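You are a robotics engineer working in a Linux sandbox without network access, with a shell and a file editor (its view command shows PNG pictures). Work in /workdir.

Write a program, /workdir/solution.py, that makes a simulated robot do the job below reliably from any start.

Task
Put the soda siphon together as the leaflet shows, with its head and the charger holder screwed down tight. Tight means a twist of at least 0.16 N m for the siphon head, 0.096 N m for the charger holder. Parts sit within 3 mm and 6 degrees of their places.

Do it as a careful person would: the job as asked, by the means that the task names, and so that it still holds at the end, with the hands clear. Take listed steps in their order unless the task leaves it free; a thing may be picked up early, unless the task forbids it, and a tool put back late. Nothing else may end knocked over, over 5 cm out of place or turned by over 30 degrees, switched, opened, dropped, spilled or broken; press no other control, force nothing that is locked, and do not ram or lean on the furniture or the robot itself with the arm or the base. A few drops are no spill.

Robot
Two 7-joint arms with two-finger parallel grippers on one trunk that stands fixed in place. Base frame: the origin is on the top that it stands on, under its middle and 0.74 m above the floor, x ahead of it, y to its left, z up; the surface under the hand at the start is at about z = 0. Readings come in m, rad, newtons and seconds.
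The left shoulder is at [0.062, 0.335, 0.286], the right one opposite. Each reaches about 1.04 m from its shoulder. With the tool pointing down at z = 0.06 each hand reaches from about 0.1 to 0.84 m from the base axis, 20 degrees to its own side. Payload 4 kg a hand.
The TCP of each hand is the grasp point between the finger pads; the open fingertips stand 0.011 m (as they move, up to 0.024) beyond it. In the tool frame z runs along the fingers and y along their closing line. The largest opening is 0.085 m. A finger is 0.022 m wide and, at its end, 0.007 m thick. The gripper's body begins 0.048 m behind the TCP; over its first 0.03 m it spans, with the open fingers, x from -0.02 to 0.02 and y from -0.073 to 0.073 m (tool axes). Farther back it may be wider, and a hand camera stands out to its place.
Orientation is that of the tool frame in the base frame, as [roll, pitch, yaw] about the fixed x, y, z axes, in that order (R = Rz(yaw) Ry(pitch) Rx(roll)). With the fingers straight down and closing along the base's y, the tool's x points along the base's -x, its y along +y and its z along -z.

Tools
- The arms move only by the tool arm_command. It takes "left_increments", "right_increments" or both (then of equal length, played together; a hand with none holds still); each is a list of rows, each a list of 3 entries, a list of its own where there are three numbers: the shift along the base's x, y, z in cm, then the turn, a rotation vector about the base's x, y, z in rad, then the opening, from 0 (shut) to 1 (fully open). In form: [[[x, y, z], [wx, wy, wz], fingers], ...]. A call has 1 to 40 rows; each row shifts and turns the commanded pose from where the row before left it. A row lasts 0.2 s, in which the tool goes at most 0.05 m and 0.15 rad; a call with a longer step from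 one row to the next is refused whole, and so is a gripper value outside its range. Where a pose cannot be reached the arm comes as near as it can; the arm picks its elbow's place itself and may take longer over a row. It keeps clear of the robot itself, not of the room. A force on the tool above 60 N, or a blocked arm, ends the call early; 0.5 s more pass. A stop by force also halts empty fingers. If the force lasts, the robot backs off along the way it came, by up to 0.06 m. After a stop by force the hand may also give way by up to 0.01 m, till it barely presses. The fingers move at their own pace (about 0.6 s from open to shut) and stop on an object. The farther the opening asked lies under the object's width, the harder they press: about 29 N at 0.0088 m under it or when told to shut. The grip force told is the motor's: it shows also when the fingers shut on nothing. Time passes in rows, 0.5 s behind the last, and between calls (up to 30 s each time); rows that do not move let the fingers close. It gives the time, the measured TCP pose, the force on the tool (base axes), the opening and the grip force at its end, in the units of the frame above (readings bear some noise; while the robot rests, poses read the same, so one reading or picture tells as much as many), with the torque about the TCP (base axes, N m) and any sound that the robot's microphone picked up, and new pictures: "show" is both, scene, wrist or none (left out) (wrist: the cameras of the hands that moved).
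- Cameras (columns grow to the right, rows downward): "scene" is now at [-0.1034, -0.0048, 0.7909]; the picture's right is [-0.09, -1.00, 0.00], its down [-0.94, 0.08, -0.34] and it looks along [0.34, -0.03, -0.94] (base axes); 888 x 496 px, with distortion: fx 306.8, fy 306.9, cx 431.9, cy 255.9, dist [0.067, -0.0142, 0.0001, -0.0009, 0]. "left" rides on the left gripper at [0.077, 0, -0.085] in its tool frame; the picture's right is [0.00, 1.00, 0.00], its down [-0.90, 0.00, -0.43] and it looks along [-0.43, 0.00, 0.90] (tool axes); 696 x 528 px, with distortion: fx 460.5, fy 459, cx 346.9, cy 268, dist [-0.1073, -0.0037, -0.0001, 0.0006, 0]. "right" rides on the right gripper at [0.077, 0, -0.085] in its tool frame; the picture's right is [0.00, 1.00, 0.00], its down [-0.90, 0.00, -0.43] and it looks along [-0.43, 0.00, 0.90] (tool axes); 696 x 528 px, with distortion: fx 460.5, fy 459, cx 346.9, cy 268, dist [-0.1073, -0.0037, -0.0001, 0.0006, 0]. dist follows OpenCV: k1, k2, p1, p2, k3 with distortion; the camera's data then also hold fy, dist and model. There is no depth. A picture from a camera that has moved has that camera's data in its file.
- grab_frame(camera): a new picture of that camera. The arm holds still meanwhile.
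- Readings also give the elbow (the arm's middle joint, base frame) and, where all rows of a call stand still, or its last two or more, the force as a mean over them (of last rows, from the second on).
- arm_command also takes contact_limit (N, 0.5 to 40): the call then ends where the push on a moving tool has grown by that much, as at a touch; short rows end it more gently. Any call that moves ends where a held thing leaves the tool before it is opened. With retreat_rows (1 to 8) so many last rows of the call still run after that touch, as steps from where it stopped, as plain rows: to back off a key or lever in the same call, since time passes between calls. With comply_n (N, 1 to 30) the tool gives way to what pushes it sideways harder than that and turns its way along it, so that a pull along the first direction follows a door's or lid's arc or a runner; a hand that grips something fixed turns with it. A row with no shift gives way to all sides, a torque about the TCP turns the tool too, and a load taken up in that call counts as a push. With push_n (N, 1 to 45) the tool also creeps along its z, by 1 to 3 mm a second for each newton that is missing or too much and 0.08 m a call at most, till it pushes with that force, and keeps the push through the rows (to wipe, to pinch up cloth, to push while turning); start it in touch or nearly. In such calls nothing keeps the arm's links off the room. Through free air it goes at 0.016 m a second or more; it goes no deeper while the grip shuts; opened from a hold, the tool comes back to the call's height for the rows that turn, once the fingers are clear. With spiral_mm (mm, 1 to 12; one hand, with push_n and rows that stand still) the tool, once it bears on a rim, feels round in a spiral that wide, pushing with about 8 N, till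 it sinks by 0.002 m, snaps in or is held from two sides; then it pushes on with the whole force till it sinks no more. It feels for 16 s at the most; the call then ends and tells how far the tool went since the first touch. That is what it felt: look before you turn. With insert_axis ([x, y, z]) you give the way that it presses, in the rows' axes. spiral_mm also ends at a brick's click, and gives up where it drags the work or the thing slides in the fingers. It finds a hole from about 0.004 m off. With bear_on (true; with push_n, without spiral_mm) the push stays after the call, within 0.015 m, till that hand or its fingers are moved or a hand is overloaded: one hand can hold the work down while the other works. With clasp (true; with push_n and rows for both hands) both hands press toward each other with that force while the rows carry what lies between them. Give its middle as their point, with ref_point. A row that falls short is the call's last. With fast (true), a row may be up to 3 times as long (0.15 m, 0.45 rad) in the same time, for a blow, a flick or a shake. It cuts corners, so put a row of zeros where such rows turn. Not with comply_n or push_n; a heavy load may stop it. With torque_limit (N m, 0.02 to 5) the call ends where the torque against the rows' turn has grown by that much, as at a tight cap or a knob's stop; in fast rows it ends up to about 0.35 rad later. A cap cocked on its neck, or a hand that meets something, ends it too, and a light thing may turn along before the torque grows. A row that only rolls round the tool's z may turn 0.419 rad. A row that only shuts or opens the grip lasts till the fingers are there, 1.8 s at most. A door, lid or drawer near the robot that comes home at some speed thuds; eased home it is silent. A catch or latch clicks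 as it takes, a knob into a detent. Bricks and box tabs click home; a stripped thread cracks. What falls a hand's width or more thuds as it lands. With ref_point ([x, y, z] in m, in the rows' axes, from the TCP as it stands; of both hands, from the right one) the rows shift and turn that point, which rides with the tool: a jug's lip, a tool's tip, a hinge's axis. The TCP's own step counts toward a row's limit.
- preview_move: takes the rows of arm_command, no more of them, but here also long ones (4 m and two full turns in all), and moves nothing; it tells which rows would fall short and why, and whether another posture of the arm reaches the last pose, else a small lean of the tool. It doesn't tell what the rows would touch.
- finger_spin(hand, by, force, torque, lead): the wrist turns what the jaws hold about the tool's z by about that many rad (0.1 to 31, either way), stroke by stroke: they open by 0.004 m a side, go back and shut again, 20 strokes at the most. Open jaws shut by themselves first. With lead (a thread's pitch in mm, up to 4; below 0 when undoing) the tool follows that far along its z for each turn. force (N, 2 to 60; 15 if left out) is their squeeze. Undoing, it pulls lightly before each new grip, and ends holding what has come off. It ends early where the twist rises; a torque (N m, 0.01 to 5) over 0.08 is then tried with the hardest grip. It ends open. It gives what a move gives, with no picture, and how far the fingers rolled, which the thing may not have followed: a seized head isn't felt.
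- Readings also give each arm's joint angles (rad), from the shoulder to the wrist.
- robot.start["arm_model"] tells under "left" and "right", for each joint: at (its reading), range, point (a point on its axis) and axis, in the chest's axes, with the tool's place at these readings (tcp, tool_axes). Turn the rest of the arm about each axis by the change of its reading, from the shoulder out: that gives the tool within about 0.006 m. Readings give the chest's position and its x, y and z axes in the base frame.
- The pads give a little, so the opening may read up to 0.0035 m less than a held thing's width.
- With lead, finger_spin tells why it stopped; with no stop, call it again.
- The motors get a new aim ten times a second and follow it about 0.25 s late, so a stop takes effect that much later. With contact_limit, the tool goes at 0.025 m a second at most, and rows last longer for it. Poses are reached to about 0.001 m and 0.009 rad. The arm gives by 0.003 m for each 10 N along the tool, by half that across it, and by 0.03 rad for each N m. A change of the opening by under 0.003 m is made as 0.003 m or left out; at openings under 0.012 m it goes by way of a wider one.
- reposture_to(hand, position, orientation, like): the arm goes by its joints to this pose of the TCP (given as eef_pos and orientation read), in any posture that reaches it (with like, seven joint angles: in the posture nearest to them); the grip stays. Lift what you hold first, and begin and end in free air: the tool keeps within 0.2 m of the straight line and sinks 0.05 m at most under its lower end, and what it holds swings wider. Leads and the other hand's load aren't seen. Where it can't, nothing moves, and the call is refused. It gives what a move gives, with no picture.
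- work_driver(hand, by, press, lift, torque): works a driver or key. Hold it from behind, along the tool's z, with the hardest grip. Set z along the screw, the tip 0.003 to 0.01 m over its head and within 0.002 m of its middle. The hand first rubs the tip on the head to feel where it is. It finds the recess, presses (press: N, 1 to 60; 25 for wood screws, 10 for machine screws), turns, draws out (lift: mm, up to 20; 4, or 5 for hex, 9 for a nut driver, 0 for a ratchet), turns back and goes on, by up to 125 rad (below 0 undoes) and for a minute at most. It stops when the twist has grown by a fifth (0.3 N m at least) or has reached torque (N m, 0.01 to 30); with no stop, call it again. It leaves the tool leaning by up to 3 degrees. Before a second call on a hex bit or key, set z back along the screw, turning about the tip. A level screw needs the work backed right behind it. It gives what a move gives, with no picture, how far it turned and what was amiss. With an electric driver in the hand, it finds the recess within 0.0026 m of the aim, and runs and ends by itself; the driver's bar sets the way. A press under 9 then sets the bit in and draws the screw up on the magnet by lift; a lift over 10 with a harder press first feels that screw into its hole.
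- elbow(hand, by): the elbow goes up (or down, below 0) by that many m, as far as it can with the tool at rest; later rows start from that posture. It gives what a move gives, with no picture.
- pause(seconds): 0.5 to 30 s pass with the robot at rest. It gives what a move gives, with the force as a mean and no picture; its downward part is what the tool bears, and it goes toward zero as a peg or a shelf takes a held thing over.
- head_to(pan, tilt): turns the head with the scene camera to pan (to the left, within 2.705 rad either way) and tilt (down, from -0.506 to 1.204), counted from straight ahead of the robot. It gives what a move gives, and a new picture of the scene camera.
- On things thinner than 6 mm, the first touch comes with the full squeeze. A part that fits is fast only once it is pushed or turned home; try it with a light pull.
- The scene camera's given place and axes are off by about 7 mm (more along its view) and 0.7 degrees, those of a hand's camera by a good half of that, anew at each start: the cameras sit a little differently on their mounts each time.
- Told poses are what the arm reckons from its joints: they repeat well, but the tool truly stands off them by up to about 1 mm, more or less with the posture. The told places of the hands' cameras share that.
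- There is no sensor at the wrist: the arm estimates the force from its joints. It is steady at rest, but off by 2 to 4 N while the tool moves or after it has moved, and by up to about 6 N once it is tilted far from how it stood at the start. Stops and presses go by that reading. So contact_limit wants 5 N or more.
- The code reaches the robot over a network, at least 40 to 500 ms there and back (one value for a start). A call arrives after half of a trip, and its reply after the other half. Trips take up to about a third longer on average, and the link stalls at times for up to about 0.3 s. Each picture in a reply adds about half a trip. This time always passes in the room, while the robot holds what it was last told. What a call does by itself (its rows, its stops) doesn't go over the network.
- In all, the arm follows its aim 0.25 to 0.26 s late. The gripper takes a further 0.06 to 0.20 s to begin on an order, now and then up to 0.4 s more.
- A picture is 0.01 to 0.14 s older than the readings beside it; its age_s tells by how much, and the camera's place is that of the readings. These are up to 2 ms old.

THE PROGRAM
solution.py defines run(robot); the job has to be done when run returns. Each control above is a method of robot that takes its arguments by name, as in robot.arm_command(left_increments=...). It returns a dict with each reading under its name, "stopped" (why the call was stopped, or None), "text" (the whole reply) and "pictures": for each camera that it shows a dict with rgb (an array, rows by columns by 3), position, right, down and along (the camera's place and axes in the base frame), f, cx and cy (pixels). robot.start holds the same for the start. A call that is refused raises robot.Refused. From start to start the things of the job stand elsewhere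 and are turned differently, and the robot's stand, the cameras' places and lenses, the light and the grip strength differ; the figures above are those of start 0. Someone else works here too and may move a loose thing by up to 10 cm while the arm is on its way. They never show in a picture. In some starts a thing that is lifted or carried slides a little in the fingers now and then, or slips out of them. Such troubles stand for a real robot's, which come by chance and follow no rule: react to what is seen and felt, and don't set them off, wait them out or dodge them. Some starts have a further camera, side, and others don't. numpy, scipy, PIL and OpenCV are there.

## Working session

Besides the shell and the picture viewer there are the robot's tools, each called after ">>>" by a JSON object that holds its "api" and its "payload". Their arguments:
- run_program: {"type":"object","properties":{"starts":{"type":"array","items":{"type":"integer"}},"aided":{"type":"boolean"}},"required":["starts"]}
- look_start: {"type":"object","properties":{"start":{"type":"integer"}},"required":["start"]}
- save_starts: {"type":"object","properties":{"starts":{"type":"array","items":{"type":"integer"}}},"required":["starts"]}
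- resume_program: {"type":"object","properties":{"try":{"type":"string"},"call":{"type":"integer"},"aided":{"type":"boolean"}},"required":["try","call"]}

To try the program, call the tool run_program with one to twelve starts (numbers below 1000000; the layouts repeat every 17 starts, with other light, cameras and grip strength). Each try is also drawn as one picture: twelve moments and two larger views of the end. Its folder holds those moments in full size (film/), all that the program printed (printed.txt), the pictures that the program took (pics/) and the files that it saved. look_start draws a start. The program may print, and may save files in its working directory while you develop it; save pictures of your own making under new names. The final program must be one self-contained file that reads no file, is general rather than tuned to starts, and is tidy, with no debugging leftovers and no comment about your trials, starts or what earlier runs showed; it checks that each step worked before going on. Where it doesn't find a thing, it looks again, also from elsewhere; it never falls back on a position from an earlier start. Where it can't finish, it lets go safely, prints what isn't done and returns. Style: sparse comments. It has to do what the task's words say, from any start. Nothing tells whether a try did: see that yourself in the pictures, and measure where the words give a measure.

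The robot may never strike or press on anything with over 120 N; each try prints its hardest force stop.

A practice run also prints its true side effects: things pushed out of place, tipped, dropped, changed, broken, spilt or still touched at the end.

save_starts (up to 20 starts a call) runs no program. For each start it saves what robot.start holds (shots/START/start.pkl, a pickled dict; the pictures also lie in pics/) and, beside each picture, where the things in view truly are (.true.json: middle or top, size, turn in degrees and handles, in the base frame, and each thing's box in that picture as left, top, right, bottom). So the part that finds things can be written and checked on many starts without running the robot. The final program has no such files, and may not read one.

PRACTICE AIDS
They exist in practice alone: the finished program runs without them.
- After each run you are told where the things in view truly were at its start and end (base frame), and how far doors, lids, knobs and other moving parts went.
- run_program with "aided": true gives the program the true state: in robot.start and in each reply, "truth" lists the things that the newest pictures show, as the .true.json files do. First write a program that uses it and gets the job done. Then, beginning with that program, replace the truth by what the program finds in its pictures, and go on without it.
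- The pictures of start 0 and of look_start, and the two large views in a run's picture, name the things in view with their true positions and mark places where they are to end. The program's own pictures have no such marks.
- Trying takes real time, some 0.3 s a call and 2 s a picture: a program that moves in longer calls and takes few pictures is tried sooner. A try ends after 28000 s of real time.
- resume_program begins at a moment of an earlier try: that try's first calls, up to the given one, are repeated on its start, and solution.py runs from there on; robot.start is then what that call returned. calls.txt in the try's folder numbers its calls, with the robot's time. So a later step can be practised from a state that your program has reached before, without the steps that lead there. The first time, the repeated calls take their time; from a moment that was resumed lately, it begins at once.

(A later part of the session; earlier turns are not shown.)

```bash
cd /workdir; cat src/80_work.py
```

```text
# ---------------------------------------------------------------- looking and handling

Held = namedtuple('Held', 'kind grasp pose')


class Worker:
    """Looks at parts, picks them up and puts them down."""

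    def __init__(self, robot):
        self.body = Body(robot)
        self.bench = None
        self.mount = {hand: MOUNT for hand in HANDS}
        self.gains = {}
        self.held = {}
        self.stood = {}
        self.failed = []

    def picture(self, camera):
        return self.body.robot.grab_frame(camera=camera)['pictures'][camera]

    def shot(self, camera):
        body, picture = self.body, self.picture(camera)
        eye, screen, tool = told_eye(picture), Shape(), None
        if camera in HANDS:
            tool = eye @ MOUNT.inv()
            eye = tool @ self.mount[camera]
        for hand in HANDS:
            screen += body.screen(hand) + finger_screen(body.opening(hand)).at(tool if hand == camera else body.pose(hand))
        shot = Shot(picture, eye, screen, tool)
        shot.gains = self.gains.get(camera, shot.gains)
        return shot

    def park(self, hand):
        """Parks an arm; if its way is barred, the other one goes first."""
        body, room = self.body, self.bench.room()
        try:
            body.travel(hand, body.parked(hand), room)
        except Blocked:
            for arm in (OTHER[hand], hand):
                body.travel(arm, body.parked(arm), room)

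    def move(self, hand, goal, **options):
        stopped = self.body.line(hand, goal, **options)
        if stopped:
            raise Setback(f'the {hand} hand stopped: {stopped}')

    def penalty(self, hand, tool):
        return sum(1.5 for other, pose in self.failed
                   if hand == other and np.linalg.norm(rotvec(tool.R @ pose.R.T)) < 0.5 and np.linalg.norm(tool.p - pose.p) < 0.06)

    def go(self, plan, alone=True):
        """Travels to where a plan begins. A pose that can't be reached is avoided from then on."""
        try:
            if alone:
                self.park(OTHER[plan.hand])
            self.body.travel(plan.hand, plan.posture, self.bench.room())
        except Setback:
            self.failed.append((plan.hand, plan.way[0]))
            raise

    def free_hands(self):
        return [hand for hand in HANDS if hand not in self.held]

    def viewpoints(self, point, distance, slants, hands, room, blind, dislike=lambda back: 0):
        """Plans that bring a hand's camera to look at a point."""
        plans = []
        for slant in slants:
            for bearing in np.arange(12) * np.pi / 6 if slant else [0]:
                back = np.cos(slant) * UP + np.sin(slant) * heading(bearing)
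                if blind.hides(point + distance * back, (point + 0.15 * distance * back)[None])[0]:
                    continue
                eyes = [Pose(point + distance * back, frame_about(-back, heading(bearing + roll)) @ turn([-0.1, 0, 0]))
                        for roll in np.arange(8) * np.pi / 4]
                tools = [eye @ MOUNT.inv() for eye in eyes]
                for tool, gap in zip(tools, clearance(room, tools, hand_balls(SPAN)).min(axis=1)):
                    cost = 2 * abs(slant - slants[0]) + 1.5 * (1 + tool.axis[2]) + dislike(back)
                    plans += [Plan(cost + self.penalty(hand, tool), hand, [tool]) for hand in hands if gap > 0.03]
        return plans

    def view(self, point, hands, slants=(0, 0.3, 0.6), distance=0.4):
        """Brings one of the hands to look at a point, and returns that hand."""
        room = self.bench.room()
        plan = self.body.choose(self.viewpoints(point, distance, slants, hands, room, self.bench.fixtures()), room)
        if plan is None:
            raise Setback('no place to look from')
        self.go(plan)
        self.open_wide(plan.hand)
        return plan.hand

    def open_wide(self, hand):
        if self.body.asked[hand] < SPAN:
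            self.body.grip(hand, SPAN)

    def calibrate(self, hand):
        pictures, openings = [], []
        for opening in (0.0, 0.04, SPAN):
            openings.append(self.body.grip(hand, opening))
            pictures.append(self.picture(hand))
        mount, support = calibrate(pictures, openings)
        if support > 0.55:
            self.mount[hand] = mount
        return support > 0.55

    def survey(self):
        """Finds the board, calibrates the hands' cameras over it, and looks the table over."""
        for pan in (None, 0.0, 0.4, -0.4):
            if pan is not None:
                self.body.call('head_to', pan=pan, tilt=1.2)
            shot = self.shot('scene')
            board = find_board(shot)
            if board:
                break
        else:
            raise Setback('the work board is not in sight')
        self.bench = bench = Bench(board, self.body.frame)
        bench.fit_board([shot], (8, 5, 3, 2))
        shots = {hand: [] for hand in HANDS}
        for hand, side in (('left', 1), ('right', -1)):
            for x, y in ((0.0, 0.1), (-0.02, 0.33), (-0.18, 0.3), (-0.18, 0.08)):
                self.view(bench.board.map([x, side * y, 0]), [hand])
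                if self.mount[hand] is not MOUNT or self.calibrate(hand):
                    shots[hand].append(self.shot(hand))
            if not shots[hand]:
                raise Setback(f'the {hand} camera does not show the fingers')
        bench.fit_board(shots['left'] + shots['right'], (20, 12, 8, 5, 3, 2, 1.2))
        for hand in HANDS:
            self.gains[hand] = bench.white_balance(shots[hand])
            for shot in shots[hand]:
                shot.gains = self.gains[hand]
        bench.spot(KINDS, shots['left'] + shots['right'])

    def missing(self):
        known = (*self.bench.loose, *self.bench.mounted, *(held.kind for held in self.held.values()))
        return [kind for kind in KINDS if kind not in known]

    def find(self, kind):
        """Looks for a missing part from more and more places, beginning where it was last."""
        bench, last = self.bench, self.bench.lost.get(kind)
        places = [bench.board.map([x, y, 0]) for y in np.arange(-0.5, 0.51, 0.2) for x in (0.15, -0.05, -0.25)]
        if last is not None:
            places = [last * [1, 1, 0]] + sorted(places, key=lambda place: np.linalg.norm(place - last))
        for slants, seen in (((0, 0.3, 0.6), 0.7), ((0.6, 0.3), 0.45)):
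            for place in places:
                if kind not in self.missing():
                    return
                with suppress(Setback):
                    bench.spot(self.missing(), [self.shot(self.view(place, self.free_hands(), slants))], seen=seen)
        if kind in self.missing():
            raise Lost(f'the {kind.name} is not to be found')

    def forget(self, kind, shot):
        self.bench.lost[kind] = self.bench.remove(kind).p
        self.bench.spot([kind], [shot])
        raise Setback(f'the {kind.name} is not where it was')

    def look_at(self, kind, hand, earlier):
        """A new look at a part on the table or on the bottle."""
        bench, shot = self.bench, self.shot(hand)
        if kind in bench.mounted or kind is BOTTLE and bench.mounted:
            if not bench.locate([shot]):
                self.forget(BOTTLE, shot)
        elif bench.track(kind, shot, earlier) is None:
            self.forget(kind, shot)
        earlier.append(shot)

    def grasp_plans(self, kind, options, hands):
        pose = self.bench.pose(kind)
        return [Plan(cost + self.penalty(hand, grasp.way(pose)[0]), hand, grasp.way(pose), grasp)
                for cost, grasp in ranked_grasps(self.bench, kind, options, pose) for hand in hands]

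    def reach(self, kind, plan, alone=True):
        """Brings an open hand to a part, looking at it on the way."""
        bench, hand, grasp, shots = self.bench, plan.hand, plan.grasp, []
        pose = plan.way[-1] @ grasp.tool.inv()
        self.go(plan, alone)
        try:
            for near_by in (False, True):
                self.look_at(kind, hand, shots)
                now = bench.pose(kind)
                if np.linalg.norm(now.map(kind.body.middle) - pose.map(kind.body.middle)) > 0.012 or angle_between(now.axis, pose.axis) > 0.35:
                    raise Setback(f'the {kind.name} has moved')
                if not ranked_grasps(bench, kind, [grasp], now.spun_like(pose), now):
                    raise Setback(f'no room at the {kind.name}')
                _, outside, on = grasp.way(now.spun_like(pose))
                self.move(hand, on.along(-0.025) if near_by else outside, opening=grasp.opening, step=0.025)
            self.move(hand, on, step=0.004, contact_limit=8)
        except Setback:
            self.failed.append((hand, plan.way[0]))
            self.back_out(plan)
            raise

    def back_out(self, plan):
        body, hand = self.body, plan.hand
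        if body.asked[hand] < plan.grasp.opening:
            body.grip(hand, plan.grasp.opening)
        depth = (body.aim[hand].p - plan.way[1].p) @ plan.way[1].axis
        if depth > 0.005:
            body.line(hand, body.aim[hand].along(-depth), step=0.015)

    def squeeze(self, plan):
        grasp = plan.grasp
        width = self.body.grip(plan.hand, grasp.width - (0.005 if grasp.kind is SEAL else 0.009))
        if not self.gripping(plan.hand) or abs(width - grasp.width + 0.0015) > 0.004:
            self.failed.append((plan.hand, plan.way[0]))
            self.back_out(plan)
            raise Setback(f'the fingers missed the {grasp.kind.name}')

    def gripping(self, hand):
        return self.body.reading[hand + '_finger_force'] > 1 and self.body.opening(hand) > self.body.asked[hand] + 0.0005

    def pick(self, kind):
        """Takes a part and lifts it just clear. Returns the hand."""
        bench, body = self.bench, self.body
        pose = bench.pose(kind)
        options = body_grasps((45, 60, 75, 90), (0.07, 0.105)) if kind is BOTTLE else []
        if kind is not BOTTLE or set(bench.mounted) <= {COLLAR}:
            options += grasps(kind, pose)
        plan = body.choose(self.grasp_plans(kind, options, self.free_hands()), bench.room())
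        if plan is None:
            if kind in bench.loose:
                bench.lost[kind] = bench.remove(kind).p
            raise Setback(f'the {kind.name} is out of reach')
        self.reach(kind, plan)
        hand, on = plan.hand, body.aim[plan.hand]
        self.squeeze(plan)
        pose = bench.remove(kind)
        if kind not in (BOTTLE, HEAD):
            pose = Pose(pose.p, frame_about(pose.axis, np.cross(on.R[:, 1], pose.axis)))
        if STANDS.at(bench.board).distance(pose.map(kind.hull)).min() < -0.003:
            self.stood[kind] = pose
        self.hold(hand, Held(kind, plan.grasp, on.inv() @ pose))
        lift, around = 0.015 * UP, STANDS.at(bench.board) + bench.things()
        if pose.axis[2] > 0.9 and around.distance(pose.map(kind.hull)).min() < 0.001:
            free = (rise for rise in np.arange(0.02, 0.2, 0.01) if around.distance(pose.along(rise).map(kind.hull)).min() > 0.008)
            lift = next(free, 0.02) * pose.axis
        self.move(hand, on.shifted(lift), step=0.012)
        self.check_hold(hand, self.holding_shot(hand))
        return hand

    def hold(self, hand, held):
        self.held[hand] = held
        self.body.load[hand] = held.pose.map(held.kind.hull[::max(1, len(held.kind.hull) // 80)])

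    def let_go(self, hand):
        """Opens the fingers and draws the hand back. Returns where the part was."""
        body, held = self.body, self.held.pop(hand)
        pose = body.pose(hand) @ held.pose
        body.load[hand] = np.empty((0, 3))
        body.grip(hand, held.grasp.width + min(held.grasp.spare, 0.014))
        body.line(hand, body.aim[hand].along(-0.05), step=0.015)
        return pose

    def check_hold(self, hand, *shots):
        """Measures how the part sits in the fingers, from that hand's picture and any from the side."""
        (kind, grasp, before), tool = self.held[hand], shots[0].tool
        shots, others = [shot.within(tool) for shot in shots], self.bench.things().at(tool.inv())
        shape, middle, grip = self.bench.shape(kind), kind.body.middle, before.unmap(np.zeros(3))[2] * UP
        if kind is SEAL:
            shape = Shape(Squashed(kind.body, min(1, (self.body.opening(hand) + 0.001) / grasp.width)))

        def prior(pose):
            return np.r_[(pose.map(grip) - before.map(grip) * [1, 0, 1]) / [0.002, 0.0003, 0.002], pose.axis[1] / 0.02,
                         rotvec(pose.R @ before.R.T) / 0.1]
        start = before.shifted(-before.map(grip)[1] * NORTH)
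        best = fit(shape, start, middle, shots, prior, others, play=1e-5)
        if best.support < 0.66:
            slides, step = lattice(EAST, UP, 0.015, 0.0007), min(0.04, 0.002 / kind.height)
            tries = [slide_search(shots, shape, start.turned(turn(a * NORTH), np.zeros(3)), middle, slides, others)
                     for a in np.arange(-0.8, 0.81, step)]
            for _, pose in sorted(tries, key=lambda entry: -entry[0])[:4]:
                found = fit(shape, pose, middle, shots, prior, others, play=1e-5)
                best = found if found.support * min(1, found.seen / max(best.seen, 0.1)) > best.support + 0.05 else best
        if best.support > 0.35:
            self.hold(hand, Held(kind, grasp, best.pose))

    def holding_shot(self, hand):
        shot = self.shot(hand)
        if not self.gripping(hand):
            raise Setback(f'the {self.held[hand].kind.name} has left the fingers')
        return shot

    def resting_places(self, hand, dislike):
        """Plans that carry a held part in straight lines, as low as can be, to a free place on the board."""
        bench, (kind, grasp, held), start = self.bench, self.held[hand], self.body.aim[hand]
        spots = bench.board.map(lattice(0.11 * EAST, 0.33 * NORTH, 1, 0.14) + BOARD_TOP * UP)
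        crowding = np.maximum(0.13 - bench.obstacles().distance(spots + 0.02 * UP) + kind.body.bound / 2, 0)
        now = (start @ held).R
        stances = [(0.0, np.eye(3))] if kind is not TUBE else []
        if kind is HEAD:
            stances += [(1.0, R) for R in kind.lying]
        elif kind is not BOTTLE and not kind.ring:
            stances += [(1.0, kind.lying[0] @ turn(roll * UP)) for roll in (np.pi / 2, -np.pi / 2)]
        plans, floor = [], Shape((BOARD, ORIGIN))
        for extra, R in stances:
            for yaw in np.arange(12) * np.pi / 6:
                part = Pose([0, 0, -(kind.hull @ R.T)[:, 2].min()], turn(yaw * UP) @ R)
                part = part.shifted(-part.map(kind.body.middle) * [1, 1, 0])
                tool, spin = part @ held.inv(), np.linalg.norm(rotvec(part.R @ now.T))
                if tool.axis[2] < 0.1 and clearance(floor, [tool.shifted(BOARD_TOP * UP)], hand_balls(grasp.width)).min() > 0.0003:
                    costs = 25 * crowding + dislike(spots + 0.2 * part.axis) + 2 * np.linalg.norm(spots + tool.p - start.p, axis=1)
                    for i in np.argsort(costs)[:25]:
                        for lift in (0.015, 0.06, 0.12, 0.2):
                            end = tool.shifted(spots[i])
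                            way = [start.shifted((lift - 0.015) * UP), end.shifted(lift * UP), end]
                            plans.append(Plan(costs[i] + extra + 0.4 * spin + 10 * lift, hand, way))
        return sorted(plans, key=lambda plan: plan.cost)

    def carry(self, hand, plans):
        """Takes the held part to over one of the places, in straight lines if it can. Returns the tool's pose there."""
        bench, body = self.bench, self.body
        room, obstacles, balls, free = bench.room(), bench.obstacles(), body.balls(hand), []
        for plan in plans:
            high, over, end = plan.way
            across = [high.toward(over, share) for share in np.linspace(0, 1, 13)]
            gaps = clearance(obstacles, [*across, end], balls).min(axis=1)
            if gaps[-2:].min() > 0.012 and over.p[2] > end.p[2] + 0.1:
                free.append(plan._replace(way=[over, end, end.along(-0.05)]))
            if (gaps[2:] > 0.012).all() and gaps[1] > min(gaps[0], 0.012) - 0.001 and clearance(bench.floor(), across[1:], balls).min() > 0.003:
                if body.follow(hand, [*across, end, end.along(-0.05)], room, start=body.joints(hand))[0] is not None:
                    self.move(hand, high, step=0.015)
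                    self.move(hand, over, step=0.015)
                    return end
        plan = body.choose(free, room) if self.held[hand].kind is not BOTTLE else None
        if plan is None:
            raise Setback(f'no place to put the {self.held[hand].kind.name} down')
        self.swing_load(plan)
        return plan.way[1]

    def swing_load(self, plan):
        aim = self.body.aim[plan.hand]
        if (aim @ self.held[plan.hand].pose).p[2] < 0.08:
            self.move(plan.hand, aim.along(-0.04).shifted(0.06 * UP), step=0.02)
        self.go(plan)

    def carry_to_stand(self, hand):
        """Takes the held part to over the stand that it came from. Returns the tool's pose for it in there."""
        kind, _, held = self.held[hand]
        ends = [self.stood[kind] @ Pose(np.zeros(3), turn(spin * UP)) @ held.inv() for spin in np.arange(8) * np.pi / 4]
        plan = self.body.choose([Plan(0, hand, [end.shifted(0.085 * UP), end]) for end in ends], self.bench.room())
        if plan is None:
            raise Setback(f'no way to the stand of the {kind.name}')
        self.swing_load(plan)
        return plan.way[1]

    def put_down(self, hand, dislike=lambda wrists: 12 * np.abs(wrists[:, 0] - 0.37)):
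        """Puts the held part where it is handy: `dislike` rates where the wrist would be that takes it again."""
        body, (kind, _, held) = self.body, self.held[hand]
        to_stand = kind in self.stood and -held.axis[2] > 0.85
        part = (self.carry_to_stand(hand) if to_stand else self.carry(hand, self.resting_places(hand, dislike))) @ held
        self.check_hold(hand, self.holding_shot(hand))
        end = part @ self.held[hand].pose.inv()
        self.move(hand, end.shifted((body.aim[hand].p - end.p) * UP))
        self.move(hand, end.shifted(0.008 * UP), step=0.005, contact_limit=8)
        body.line(hand, end.shifted(-0.001 * UP), step=0.0015, contact_limit=6)
        self.let_go(hand)
        self.bench.loose[kind] = part
        body.line(hand, body.aim[hand].shifted(0.06 * UP))
        self.look_at(kind, hand, [])
```

```bash
cd /workdir; cat src/60_find.py src/70_grasp.py
```

```text
# ---------------------------------------------------------------- finding things

# Hue from and to, saturation from and to, brightness from and to.
COLOURS = {
    'red': (-25, 12, 0.32, 2, 0.1, 2), 'orange': (10, 29, 0.34, 2, 0.15, 2), 'brass': (30, 80, 0.33, 2, 0.12, 2),
    'blue': (200, 245, 0.28, 2, 0.15, 2), 'green': (72, 195, 0.06, 0.4, 0.1, 2), 'white': (-99, 399, -1, 0.15, 0.5, 2),
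    'steel': (-99, 399, -1, 0.22, 0.15, 2), 'dark': (-99, 399, -1, 0.25, -1, 0.55),
}
BOARD_TINT = np.array([0.86, 1.0, 0.88])
SEARCH_ORDER = (BOTTLE, HEAD, TUBE, SEAL, CHARGER, COLLAR, SLEEVE, HOLDER)


def colour_map(shot, colour):
    if colour not in shot.cache:
        hsv = cv2.cvtColor(shot.rgb * shot.gains / 255, cv2.COLOR_RGB2HSV)
        hsv[..., 0] = (hsv[..., 0] + 60) % 360 - 60
        low, high = np.reshape(COLOURS[colour], (3, 2)).T
        if colour in ('orange', 'blue'):
            pale = np.maximum(hsv[..., 2:] - 0.8, 0)
            low, high = low - pale * [40, 0.3, 0], high + pale * [40, 0, 0]
        inside = np.clip(np.minimum(hsv - low, high - hsv) / [8, 0.1, 0.2] + 0.5, 0, 1).prod(axis=2)
        glare = shot.rgb[..., 1] > 238
        if colour in ('white', 'steel', 'dark'):
            inside *= 1 - 0.8 * colour_map(shot, 'green') * ~glare
        if colour == 'brass':
            inside = np.maximum(inside, 0.5 * glare)
        shot.cache[colour] = inside.astype(np.float32)
    return shot.cache[colour]


def colour_match(shot, kind, pose, others=Shape()):
    points, normals, colours = kind.skin
    points = pose.map(points)
    seen = (unit(shot.eye.p - points) * (normals @ pose.R.T)).sum(axis=1) > 0.3
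    seen[seen] = shot.shows(points[seen], others + kind.shape.at(pose))
    shares = [sample(colour_map(shot, colour), shot.project(points[seen & (colours == colour)])).mean()
              for colour in set(colours) if (seen & (colours == colour)).sum() > max(5, 0.08 * seen.sum())]
    return float(np.mean(shares)) if shares else 0.0


def standing_out(shot):
    """How much each pixel differs from the surface around it."""
    if 'out' not in shot.cache:
        small = cv2.resize(shot.rgb, None, fx=0.25, fy=0.25, interpolation=cv2.INTER_AREA).astype(np.uint8)
        ground = cv2.resize(cv2.medianBlur(small, 31), tuple(shot.size)).astype(np.float32)
        shot.cache['out'] = np.tanh(np.abs(np.log((shot.rgb + 20) / (ground + 20))).max(axis=2) / 0.3)
    return shot.cache['out']


def find_board(shot):
    """The work board's pose from a picture that shows most of it."""
    green = cv2.morphologyEx((colour_map(shot, 'green') > 0.4).astype(np.uint8), cv2.MORPH_OPEN, np.ones((3, 3), np.uint8))
    grid = lattice(EAST, NORTH, 0.9, 0.004) + BOARD_TOP * UP
    side = round(np.sqrt(len(grid)))
    vote = (sample(green.astype(np.float32), shot.project(grid).reshape(side, side, 2)) - 0.35) * shot.shows(grid).reshape(side, side)
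    score = cv2.blur(vote, tuple(np.round(2 * BOARD.half[[1, 0]] / 0.004).astype(int)))
    return Pose(grid[score.argmax()] * [1, 1, 0], np.eye(3)) if score.max() > 0.15 else None


class Bench:
    """What is known of the work place: the loose parts, those on the bottle (in its frame), and where lost ones were."""

    def __init__(self, board, frame):
        self.board, self.frame = board, frame
        self.loose, self.mounted, self.lost = {}, {}, {}

    def pose(self, kind):
        return self.loose[BOTTLE] @ self.mounted[kind] if kind in self.mounted else self.loose[kind]

    def remove(self, kind):
        pose = self.pose(kind)
        (self.mounted if kind in self.mounted else self.loose).pop(kind)
        return pose

    def shape(self, kind):
        return sum((part.shape.at(pose) for part, pose in self.mounted.items() if kind is BOTTLE), kind.shape)

    def floor(self):
        return Shape(TABLE, (BOARD, self.board))

    def fixtures(self):
        return self.frame + (SURROUNDS + STANDS).at(self.board)

    def things(self, *without):
        kinds = [*self.loose, *(self.mounted if BOTTLE in self.loose and BOTTLE not in without else ())]
        return sum((kind.shape.at(self.pose(kind)) for kind in kinds if kind not in without), Shape())

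    def clutter(self, *without):
        return self.fixtures() + self.things(*without)

    def obstacles(self, *without):
        """The clutter, and all the space in which a lost bottle may be standing."""
        if BOTTLE not in self.lost:
            return self.clutter(*without)
        height = max([BOTTLE.height] + [pose.p[2] + kind.height for kind, pose in self.mounted.items()])
        foot = self.lost[BOTTLE] * [1000, 1000, 0]
        return self.clutter(*without) + Shape(rod(foot, foot + 1000 * (height + BOARD_TOP) * UP, 130))

    def room(self):
        return self.floor() + self.obstacles()

    def off_board(self, points):
        return box_distance(np.abs(self.board.unmap(points)[..., :2]) - BOARD.half[:2])

    def level(self, points):
        return BOARD_TOP * (self.off_board(points) < 0)

    def on_edge(self, kind, pose):
        off = self.off_board(pose.map(kind.hull))
        return off.min() < 0.003 and off.max() > -0.003

    def fit_board(self, shots, reaches):
        x, y = BOARD.half[:2]
        corners = np.array([(x, y, BOARD_TOP), (-x, y, BOARD_TOP), (-x, -y, BOARD_TOP), (x, -y, BOARD_TOP)])
        rim = Shape(Wire(np.stack([corners, np.roll(corners, 1, axis=0)], axis=1)))
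        found = fit(rim, self.board, np.zeros(3), shots, lambda p: np.r_[p.p[2], p.axis[:2]] / 1e-5, self.frame, reaches, 0.001)
        if found.support > 0.15:
            self.board = found.pose

    def white_balance(self, shots):
        points = self.board.map(lattice(0.14 * EAST, 0.38 * NORTH, 1, 0.05) + BOARD_TOP * UP)
        seen = [(shot, points[shot.shows(points, self.frame)]) for shot in shots]
        rgb = np.vstack([BOARD_TINT] + [sample(shot.rgb, shot.project(part)) for shot, part in seen if len(part)])
        return np.clip(BOARD_TINT / np.median(rgb / np.maximum(rgb[:, 1:2], 1), axis=0), 0.8, 1.25).astype(np.float32)

    def settled(self, kind, pose):
        """The pose that a part sinks to where it lies across the board's edge."""
        for _ in range(3):
            middle, points = pose.map(kind.body.middle), pose.map(kind.hull)
            arm = points - middle
            best = linprog([1, 0, 0], np.c_[-np.ones(len(arm)), -arm[:, 1], arm[:, 0]], points[:, 2] - self.level(points),
                           bounds=[(None, None), (-0.15, 0.15), (-0.15, 0.15)]).x
            pose = nudged(pose, middle, np.r_[0, 0, best, 0])
        return pose

    def resting(self, kind, pose):
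        """A prior for the fit: the part touches the table or the board and is inclined as it is now."""
        floor, rise, edge = self.floor(), pose.axis[2], self.on_edge(kind, pose)
        if pose.map(kind.hull)[:, 2].min() > 0.03:
            return near(pose, kind.body.middle, 0.003, 0.1)

        def prior(p):
            points = p.map(kind.hull)
            touch = floor.distance(points[points[:, 2] < 0.03 + points[:, 2].min()], 1.0).min() / 0.0008
            if abs(rise) < 0.7:
                return np.r_[touch, (p.axis[2] - rise) / (0.25 if edge else 0.05)]
            return np.r_[touch, p.axis[:2] / (0.25 if edge else 0.03 if kind is TUBE else 0.006)]
        return prior

    def refit(self, kind, pose, shots, reaches=(6, 4, 3, 2, 1.2, 1.2)):
        others = self.clutter(kind)
        found = fit(self.shape(kind), pose, kind.body.middle, shots, self.resting(kind, pose), others, reaches, 0.0006)
        found.colour = max(colour_match(shot, kind, found.pose, others) for shot in shots)
        return found

    def resolve(self, kind, pose, shots):
        """Fits a loose part from a rough pose, trying the ways of lying that look alike."""
        middle, starts = pose.map(kind.body.middle), [pose]
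        if kind in (HOLDER, SLEEVE, CHARGER) and abs(pose.axis[2]) < 0.7:
            starts.append(pose.turned(turn(np.pi * UP), middle))
        if kind is HEAD:
            starts += [pose.turned(turn(roll * pose.axis), middle) for roll in (-0.35, 0.35, np.pi - 0.7, np.pi, np.pi + 0.7)]
        if self.on_edge(kind, pose):
            starts += [self.settled(kind, start) for start in starts[:2]]
        if kind.ring:
            starts += [Pose(middle - kind.body.middle, np.eye(3)).turned(turn(0.3 * heading(a)), middle) for a in np.arange(4) * np.pi / 2]
        return max((self.refit(kind, start, shots) for start in starts), key=lambda found: found.merit)

    def track(self, kind, shot, earlier=()):
        """Follows a loose part from its last known pose. Returns how far it has moved, or None if it isn't there."""
        pose = self.loose[kind]
        middle = pose.map(kind.body.middle)
        slides = lattice(EAST, NORTH, 0.008, 2 * shot.pixel_size(middle))
        slid = slide_search([shot], self.shape(kind), pose, kind.body.middle, slides, self.clutter(kind))[1]
        found = max((self.resolve(kind, start, [shot]) for start in (pose, slid)), key=lambda found: found.merit)
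        if not self.credible(kind, found, 0.3):
            return None
        moved = np.linalg.norm(found.pose.map(kind.body.middle) - middle)
        if earlier and moved < 0.005:
            both = self.refit(kind, found.pose, [shot, *earlier], (3, 2, 1.2, 1.2))
            found = both if both.support > found.support - 0.08 else found
        self.loose[kind] = found.pose
        return moved

    def locate(self, shots, cover=Shape()):
        """Fits the bottle with all that is on it to close pictures, and shifts the second to agree with the first."""
        before, shape, others, top = self.loose[BOTTLE], self.shape(BOTTLE), self.clutter(BOTTLE) + cover, BOTTLE.height * UP
        expected = before.map(top) * [1, 1, 0] + top + self.level(before.p) * UP

        def standing(pose):
            return np.r_[(pose.map(top) - expected) / [0.004, 0.004, 0.0005], pose.axis[:2] / 0.004]
        slid = slide_search(shots[:1], shape, before, top, lattice(EAST, NORTH, 0.007, 0.0005), others, blur=1.2)[1]
        found = max((fit(shape, start, top, shots[:1], standing, others) for start in (before, slid)), key=lambda found: found.support)
        if len(shots) > 1:
            start = found.pose if found.support > 0.3 else before
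            register(shots[1], shape.at(start), start.map(top), others, 0.006)
            found = fit(shape, start, top, shots, standing, others, (3, 2, 1.2, 1.2), np.array([1e-6, 0.002]))
            shots[1].centre = shots[1].centre + (found.slip[1] if found.seen else 0)
        if found.support > 0.3:
            self.loose[BOTTLE] = found.pose
        return found.support > 0.3

    def inspect(self, kind, shots, starts=None, play=0.001, tilt=0.02, cover=Shape()):
        """Fits a part that is on the bottle, from the likeliest of some poses in the bottle's frame."""
        others, top = self.clutter(kind) + cover, kind.height * UP
        starts = [self.loose[BOTTLE] @ start for start in starts or [self.mounted[kind]]]
        if len(starts) > 5:
            starts.sort(key=lambda start: -slide_search(shots, kind.shape, start, top, np.zeros((1, 3)), others, 4, 2.5)[0])
        fits = [fit(kind.shape, start, top, shots, near(start, top, [play, play, 0.003], [tilt, tilt, 0.2]), others, play=1e-5)
                for start in starts[:5]]
        return max(fits, key=lambda found: found.support)

    def presence(self, kind, found, shots):
        """How sure it is that a part on the bottle is there: its edges and colour show, and the edges behind it don't."""
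        part, behind, showing = kind.shape.at(found.pose), self.things(kind), [np.zeros(1)]
        for shot in shots:
            points, uv, normals, _ = shot.outline(behind, found.pose.map(kind.height * UP), pixels=3)
            hidden = part.hides(shot.eye.p, points)
            if hidden.any():
                offset, strength = shot.edges(uv[hidden], normals[hidden], 1.5)
                showing.append(strength * np.exp(-0.35 * offset ** 2))
        colour = max(colour_match(shot, kind, found.pose, behind) for shot in shots)
        return found.support + 0.3 * colour - np.concatenate(showing).mean()

    def seeds(self, shot, kind):
        """Pixels where the part's colour stands out over the open table."""
        width, height = shot.size
        uv = np.dstack(np.meshgrid(np.arange(4, width, 8), np.arange(4, height, 8))).astype(float)
        points = shot.on_level(uv.reshape(-1, 2), 0.1 if kind in (BOTTLE, TUBE) else 0.02)
        free = (points[:, 0] > -0.15) & (np.abs(points[:, 1]) < 0.85) & shot.shows(points, self.clutter(kind), border=0)
        mask = cv2.resize(free.reshape(uv.shape[:2]).astype(np.float32), (width, height))
        pixels = np.clip(0.6 * kind.radius * shot.focal[0] / shot.eye.p[2], 2, 30)
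        heat = cv2.GaussianBlur(colour_map(shot, kind.colour) * standing_out(shot) * mask, (0, 0), pixels)
        found = []
        while len(found) < 5 and heat.max() > 0.05:
            found.append(np.unravel_index(heat.argmax(), heat.shape)[::-1])
            cv2.circle(heat, tuple(map(int, found[-1])), int(3.5 * pixels), 0, -1)
        return np.array(found, float)

    def guesses(self, shot, kind, seed):
        """Resting poses near a seed, each slid over the table to where its outline fits best."""
        others = self.clutter(kind)
        marked = kind.skin[0][kind.skin[2] == kind.colour].mean(axis=0)
        leaning = [turn(0.17 * heading(a)) for a in np.arange(4) * np.pi / 2 if kind is BOTTLE]
        for R in kind.rests + leaning:
            pose = Pose([0, 0, -(kind.hull @ R.T)[:, 2].min()], R)
            spot = shot.on_level(seed, pose.map(marked)[2] + BOARD_TOP / 2)[0]
            pose = pose.shifted((spot - pose.map(marked)) * [1, 1, 0])
            middle = pose.map(kind.body.middle)
            slides = lattice(EAST, NORTH, 0.016 + 0.45 * kind.body.bound, 2.5 * shot.pixel_size(middle))
            slides[:, 2] = self.level(middle + slides) - self.level(middle)
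            yield slide_search([shot], self.shape(kind), pose.shifted(self.level(middle) * UP), kind.body.middle, slides, others)

    def candidates(self, kind, shot):
        for seed in self.seeds(shot, kind):
            ranked = sorted(self.guesses(shot, kind, seed), key=lambda guess: -guess[0])
            tried = [self.refit(kind, pose, [shot]) for score, pose in ranked[:4] if score > 0.1]
            best = max(tried, key=lambda found: found.merit, default=None)
            if best and best.support > 0.3 and best.colour > (0.1 if best.support > 0.55 else 0.3):
                yield best.pose

    def credible(self, kind, found, seen):
        room = self.frame + SURROUNDS.at(self.board) + self.things(kind) + (Shape() if kind in (TUBE, CHARGER) else STANDS.at(self.board))
        clear = room.distance(found.pose.map(kind.hull)).min() > -0.005
        alike = found.support > 0.48 and found.colour > (0.15 if found.support > 0.64 else 0.4)
        return clear and alike and found.seen > seen * (0.7 if kind is TUBE else 1)

    def spot(self, kinds, shots, earlier=(), seen=0.7):
        """Searches pictures for parts, and notes those that all the pictures bear out."""
        for kind in sorted(kinds, key=SEARCH_ORDER.index):
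            best, tried = None, []
            for pose in (pose for shot in shots for pose in self.candidates(kind, shot)):
                if any(np.linalg.norm(pose.p - place) < 0.002 for place in tried):
                    continue
                tried.append(pose.p)
                found = self.resolve(kind, pose, [*shots, *earlier])
                if self.credible(kind, found, seen) and (best is None or found.merit > best.merit):
                    best = found
                    if best.merit > 0.88:
                        break
            if best:
                self.loose[kind] = best.pose
                self.lost.pop(kind, None)


# ---------------------------------------------------------------- grasps

PAD_HALF = 0.011


class Grasp:
    """The tool's pose on a part: leaning from its axis toward one side, with the fingertips `beyond` past that axis."""

    def __init__(self, kind, side, lean, beyond, spare, band=None):
        self.kind, self.side, self.lean, self.beyond, self.spare = kind, side, lean, beyond, spare
        low, high = kind.band if band is None else band
        self.width = kind.width_at((low + high) / 2)
        out = heading(side) * np.sign(lean or 1)
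        along, across = -np.cos(lean) * UP - np.sin(lean) * heading(side), np.cos(lean) * heading(side) - np.sin(lean) * UP
        inset = 0.0015 + PAD_HALF * abs(np.sin(lean))
        tip = (low + inset if abs(lean) < 1.6 else high - inset) * UP - beyond * out
        self.tool = Pose(tip - fingertip(self.width) * along, frame_about(along, across))
        line = self.tool.unmap(np.linspace(low, high, 25)[:, None] * UP)
        self.contact = (high - low) * np.mean((np.abs(line[:, 0]) < PAD_HALF - 0.001) & (line[:, 2] < fingertip(self.width) - 0.001))

    @property
    def opening(self):
        return min(SPAN, self.width + self.spare)

    @property
    def placeable(self):
        return -0.5 < self.lean < 1.1

    def way(self, pose):
        """The tool's poses on the way in: overhead, near, and on the part."""
        on = pose @ self.tool
        near = on.along(-0.05)
        return [near.shifted(0.07 * UP), near, on]


def grasps(kind, pose, leans=(0, 12, 25, 35, 45, 60, 75, 90, 110, 135, 155, 180)):
    """Grasps that come from above, with the fingers closing about level."""
    upward = np.arctan2(*pose.R[2, 1::-1]) if abs(pose.axis[2]) < 0.99 else 0.0
    for side in upward + np.radians(np.arange(0, 360, 15)):
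        for lean in np.radians(sorted({*leans, *(-a for a in leans if a < 180)})):
            along = pose.R @ (np.cos(lean) * UP + np.sin(lean) * heading(side))
            if along[2] > 0.5 and abs(pose.R[2] @ heading(side + np.pi / 2)) < 0.55:
                for beyond in {0.0, *(round(b * abs(np.sin(lean)), 4) for b in (0.005, 0.011))}:
                    yield from (Grasp(kind, side, lean, beyond, spare) for spare in (0.02, 0.009))


def body_grasps(leans, heights):
    return [Grasp(BOTTLE, side, lean, 0.008, 0.025, (z - 0.0125, z + 0.0125))
            for side in np.radians(np.arange(0, 360, 15)) for lean in np.radians(leans) for z in heights]


def clearance(shape, tools, balls):
    points = np.array([tool.map(balls[:, :3]) for tool in tools])
    return shape.distance(points, 0.08) - balls[:, 3]


def ranked_grasps(bench, kind, options, pose, true=None):
    """Those of the grasps that the hand has room for, with their costs, the best first."""
    options = [grasp for grasp in options if grasp.contact > 0.0035]
    floor, clutter, own = bench.floor(), bench.obstacles(kind), bench.shape(kind).at(true or pose)
    ranked = {}
    for spare in {grasp.spare for grasp in options}:
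        group = [grasp for grasp in options if grasp.spare == spare]
        ways = [grasp.way(pose) for grasp in group]
        shut, wide = hand_balls(group[0].width + 0.003), hand_balls(group[0].opening)
        slack = np.where(wide[:, 3] > 0, 0.004, 0.0)
        passing = [[way[2].toward(way[1], share) for way in ways] for share in (0, 0.3, 0.6, 1)]
        passing += [[way[1].toward(way[0], share) for way in ways] for share in (0.5, 1)]
        ground = np.minimum(clearance(floor, passing[0], shut) - slack, clearance(floor, passing[0], wide) - slack).min(axis=1)
        around = np.min([(clearance(clutter, tools, wide) - slack).min(axis=1) for tools in passing], axis=0)
        itself = np.min([clearance(own, passing[0], shut).min(axis=1)] + [clearance(own, tools, wide).min(axis=1) for tools in passing], axis=0)
        for grasp, way, under, beside, on in zip(group, ways, ground, around, itself):
            if under > 0.0005 and beside > 0.002 and on > 0.0005:
                cost = (1.2 * abs(grasp.lean) + 5 * (not grasp.placeable) + 1.2 * abs(way[2].R[2, 1]) + 60 * max(0.014 - beside, 0)
                        + 0.3 * (spare < 0.015) + max(1 - grasp.contact / min(0.018, 0.7 * np.ptp(kind.band)), 0)
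                        + 3 * max(0.72 + way[2].axis[2], 0))
                if cost < ranked.get((grasp.side, grasp.lean), (np.inf,))[0]:
                    ranked[grasp.side, grasp.lean] = cost, grasp
    return sorted(ranked.values(), key=lambda entry: entry[0])
```

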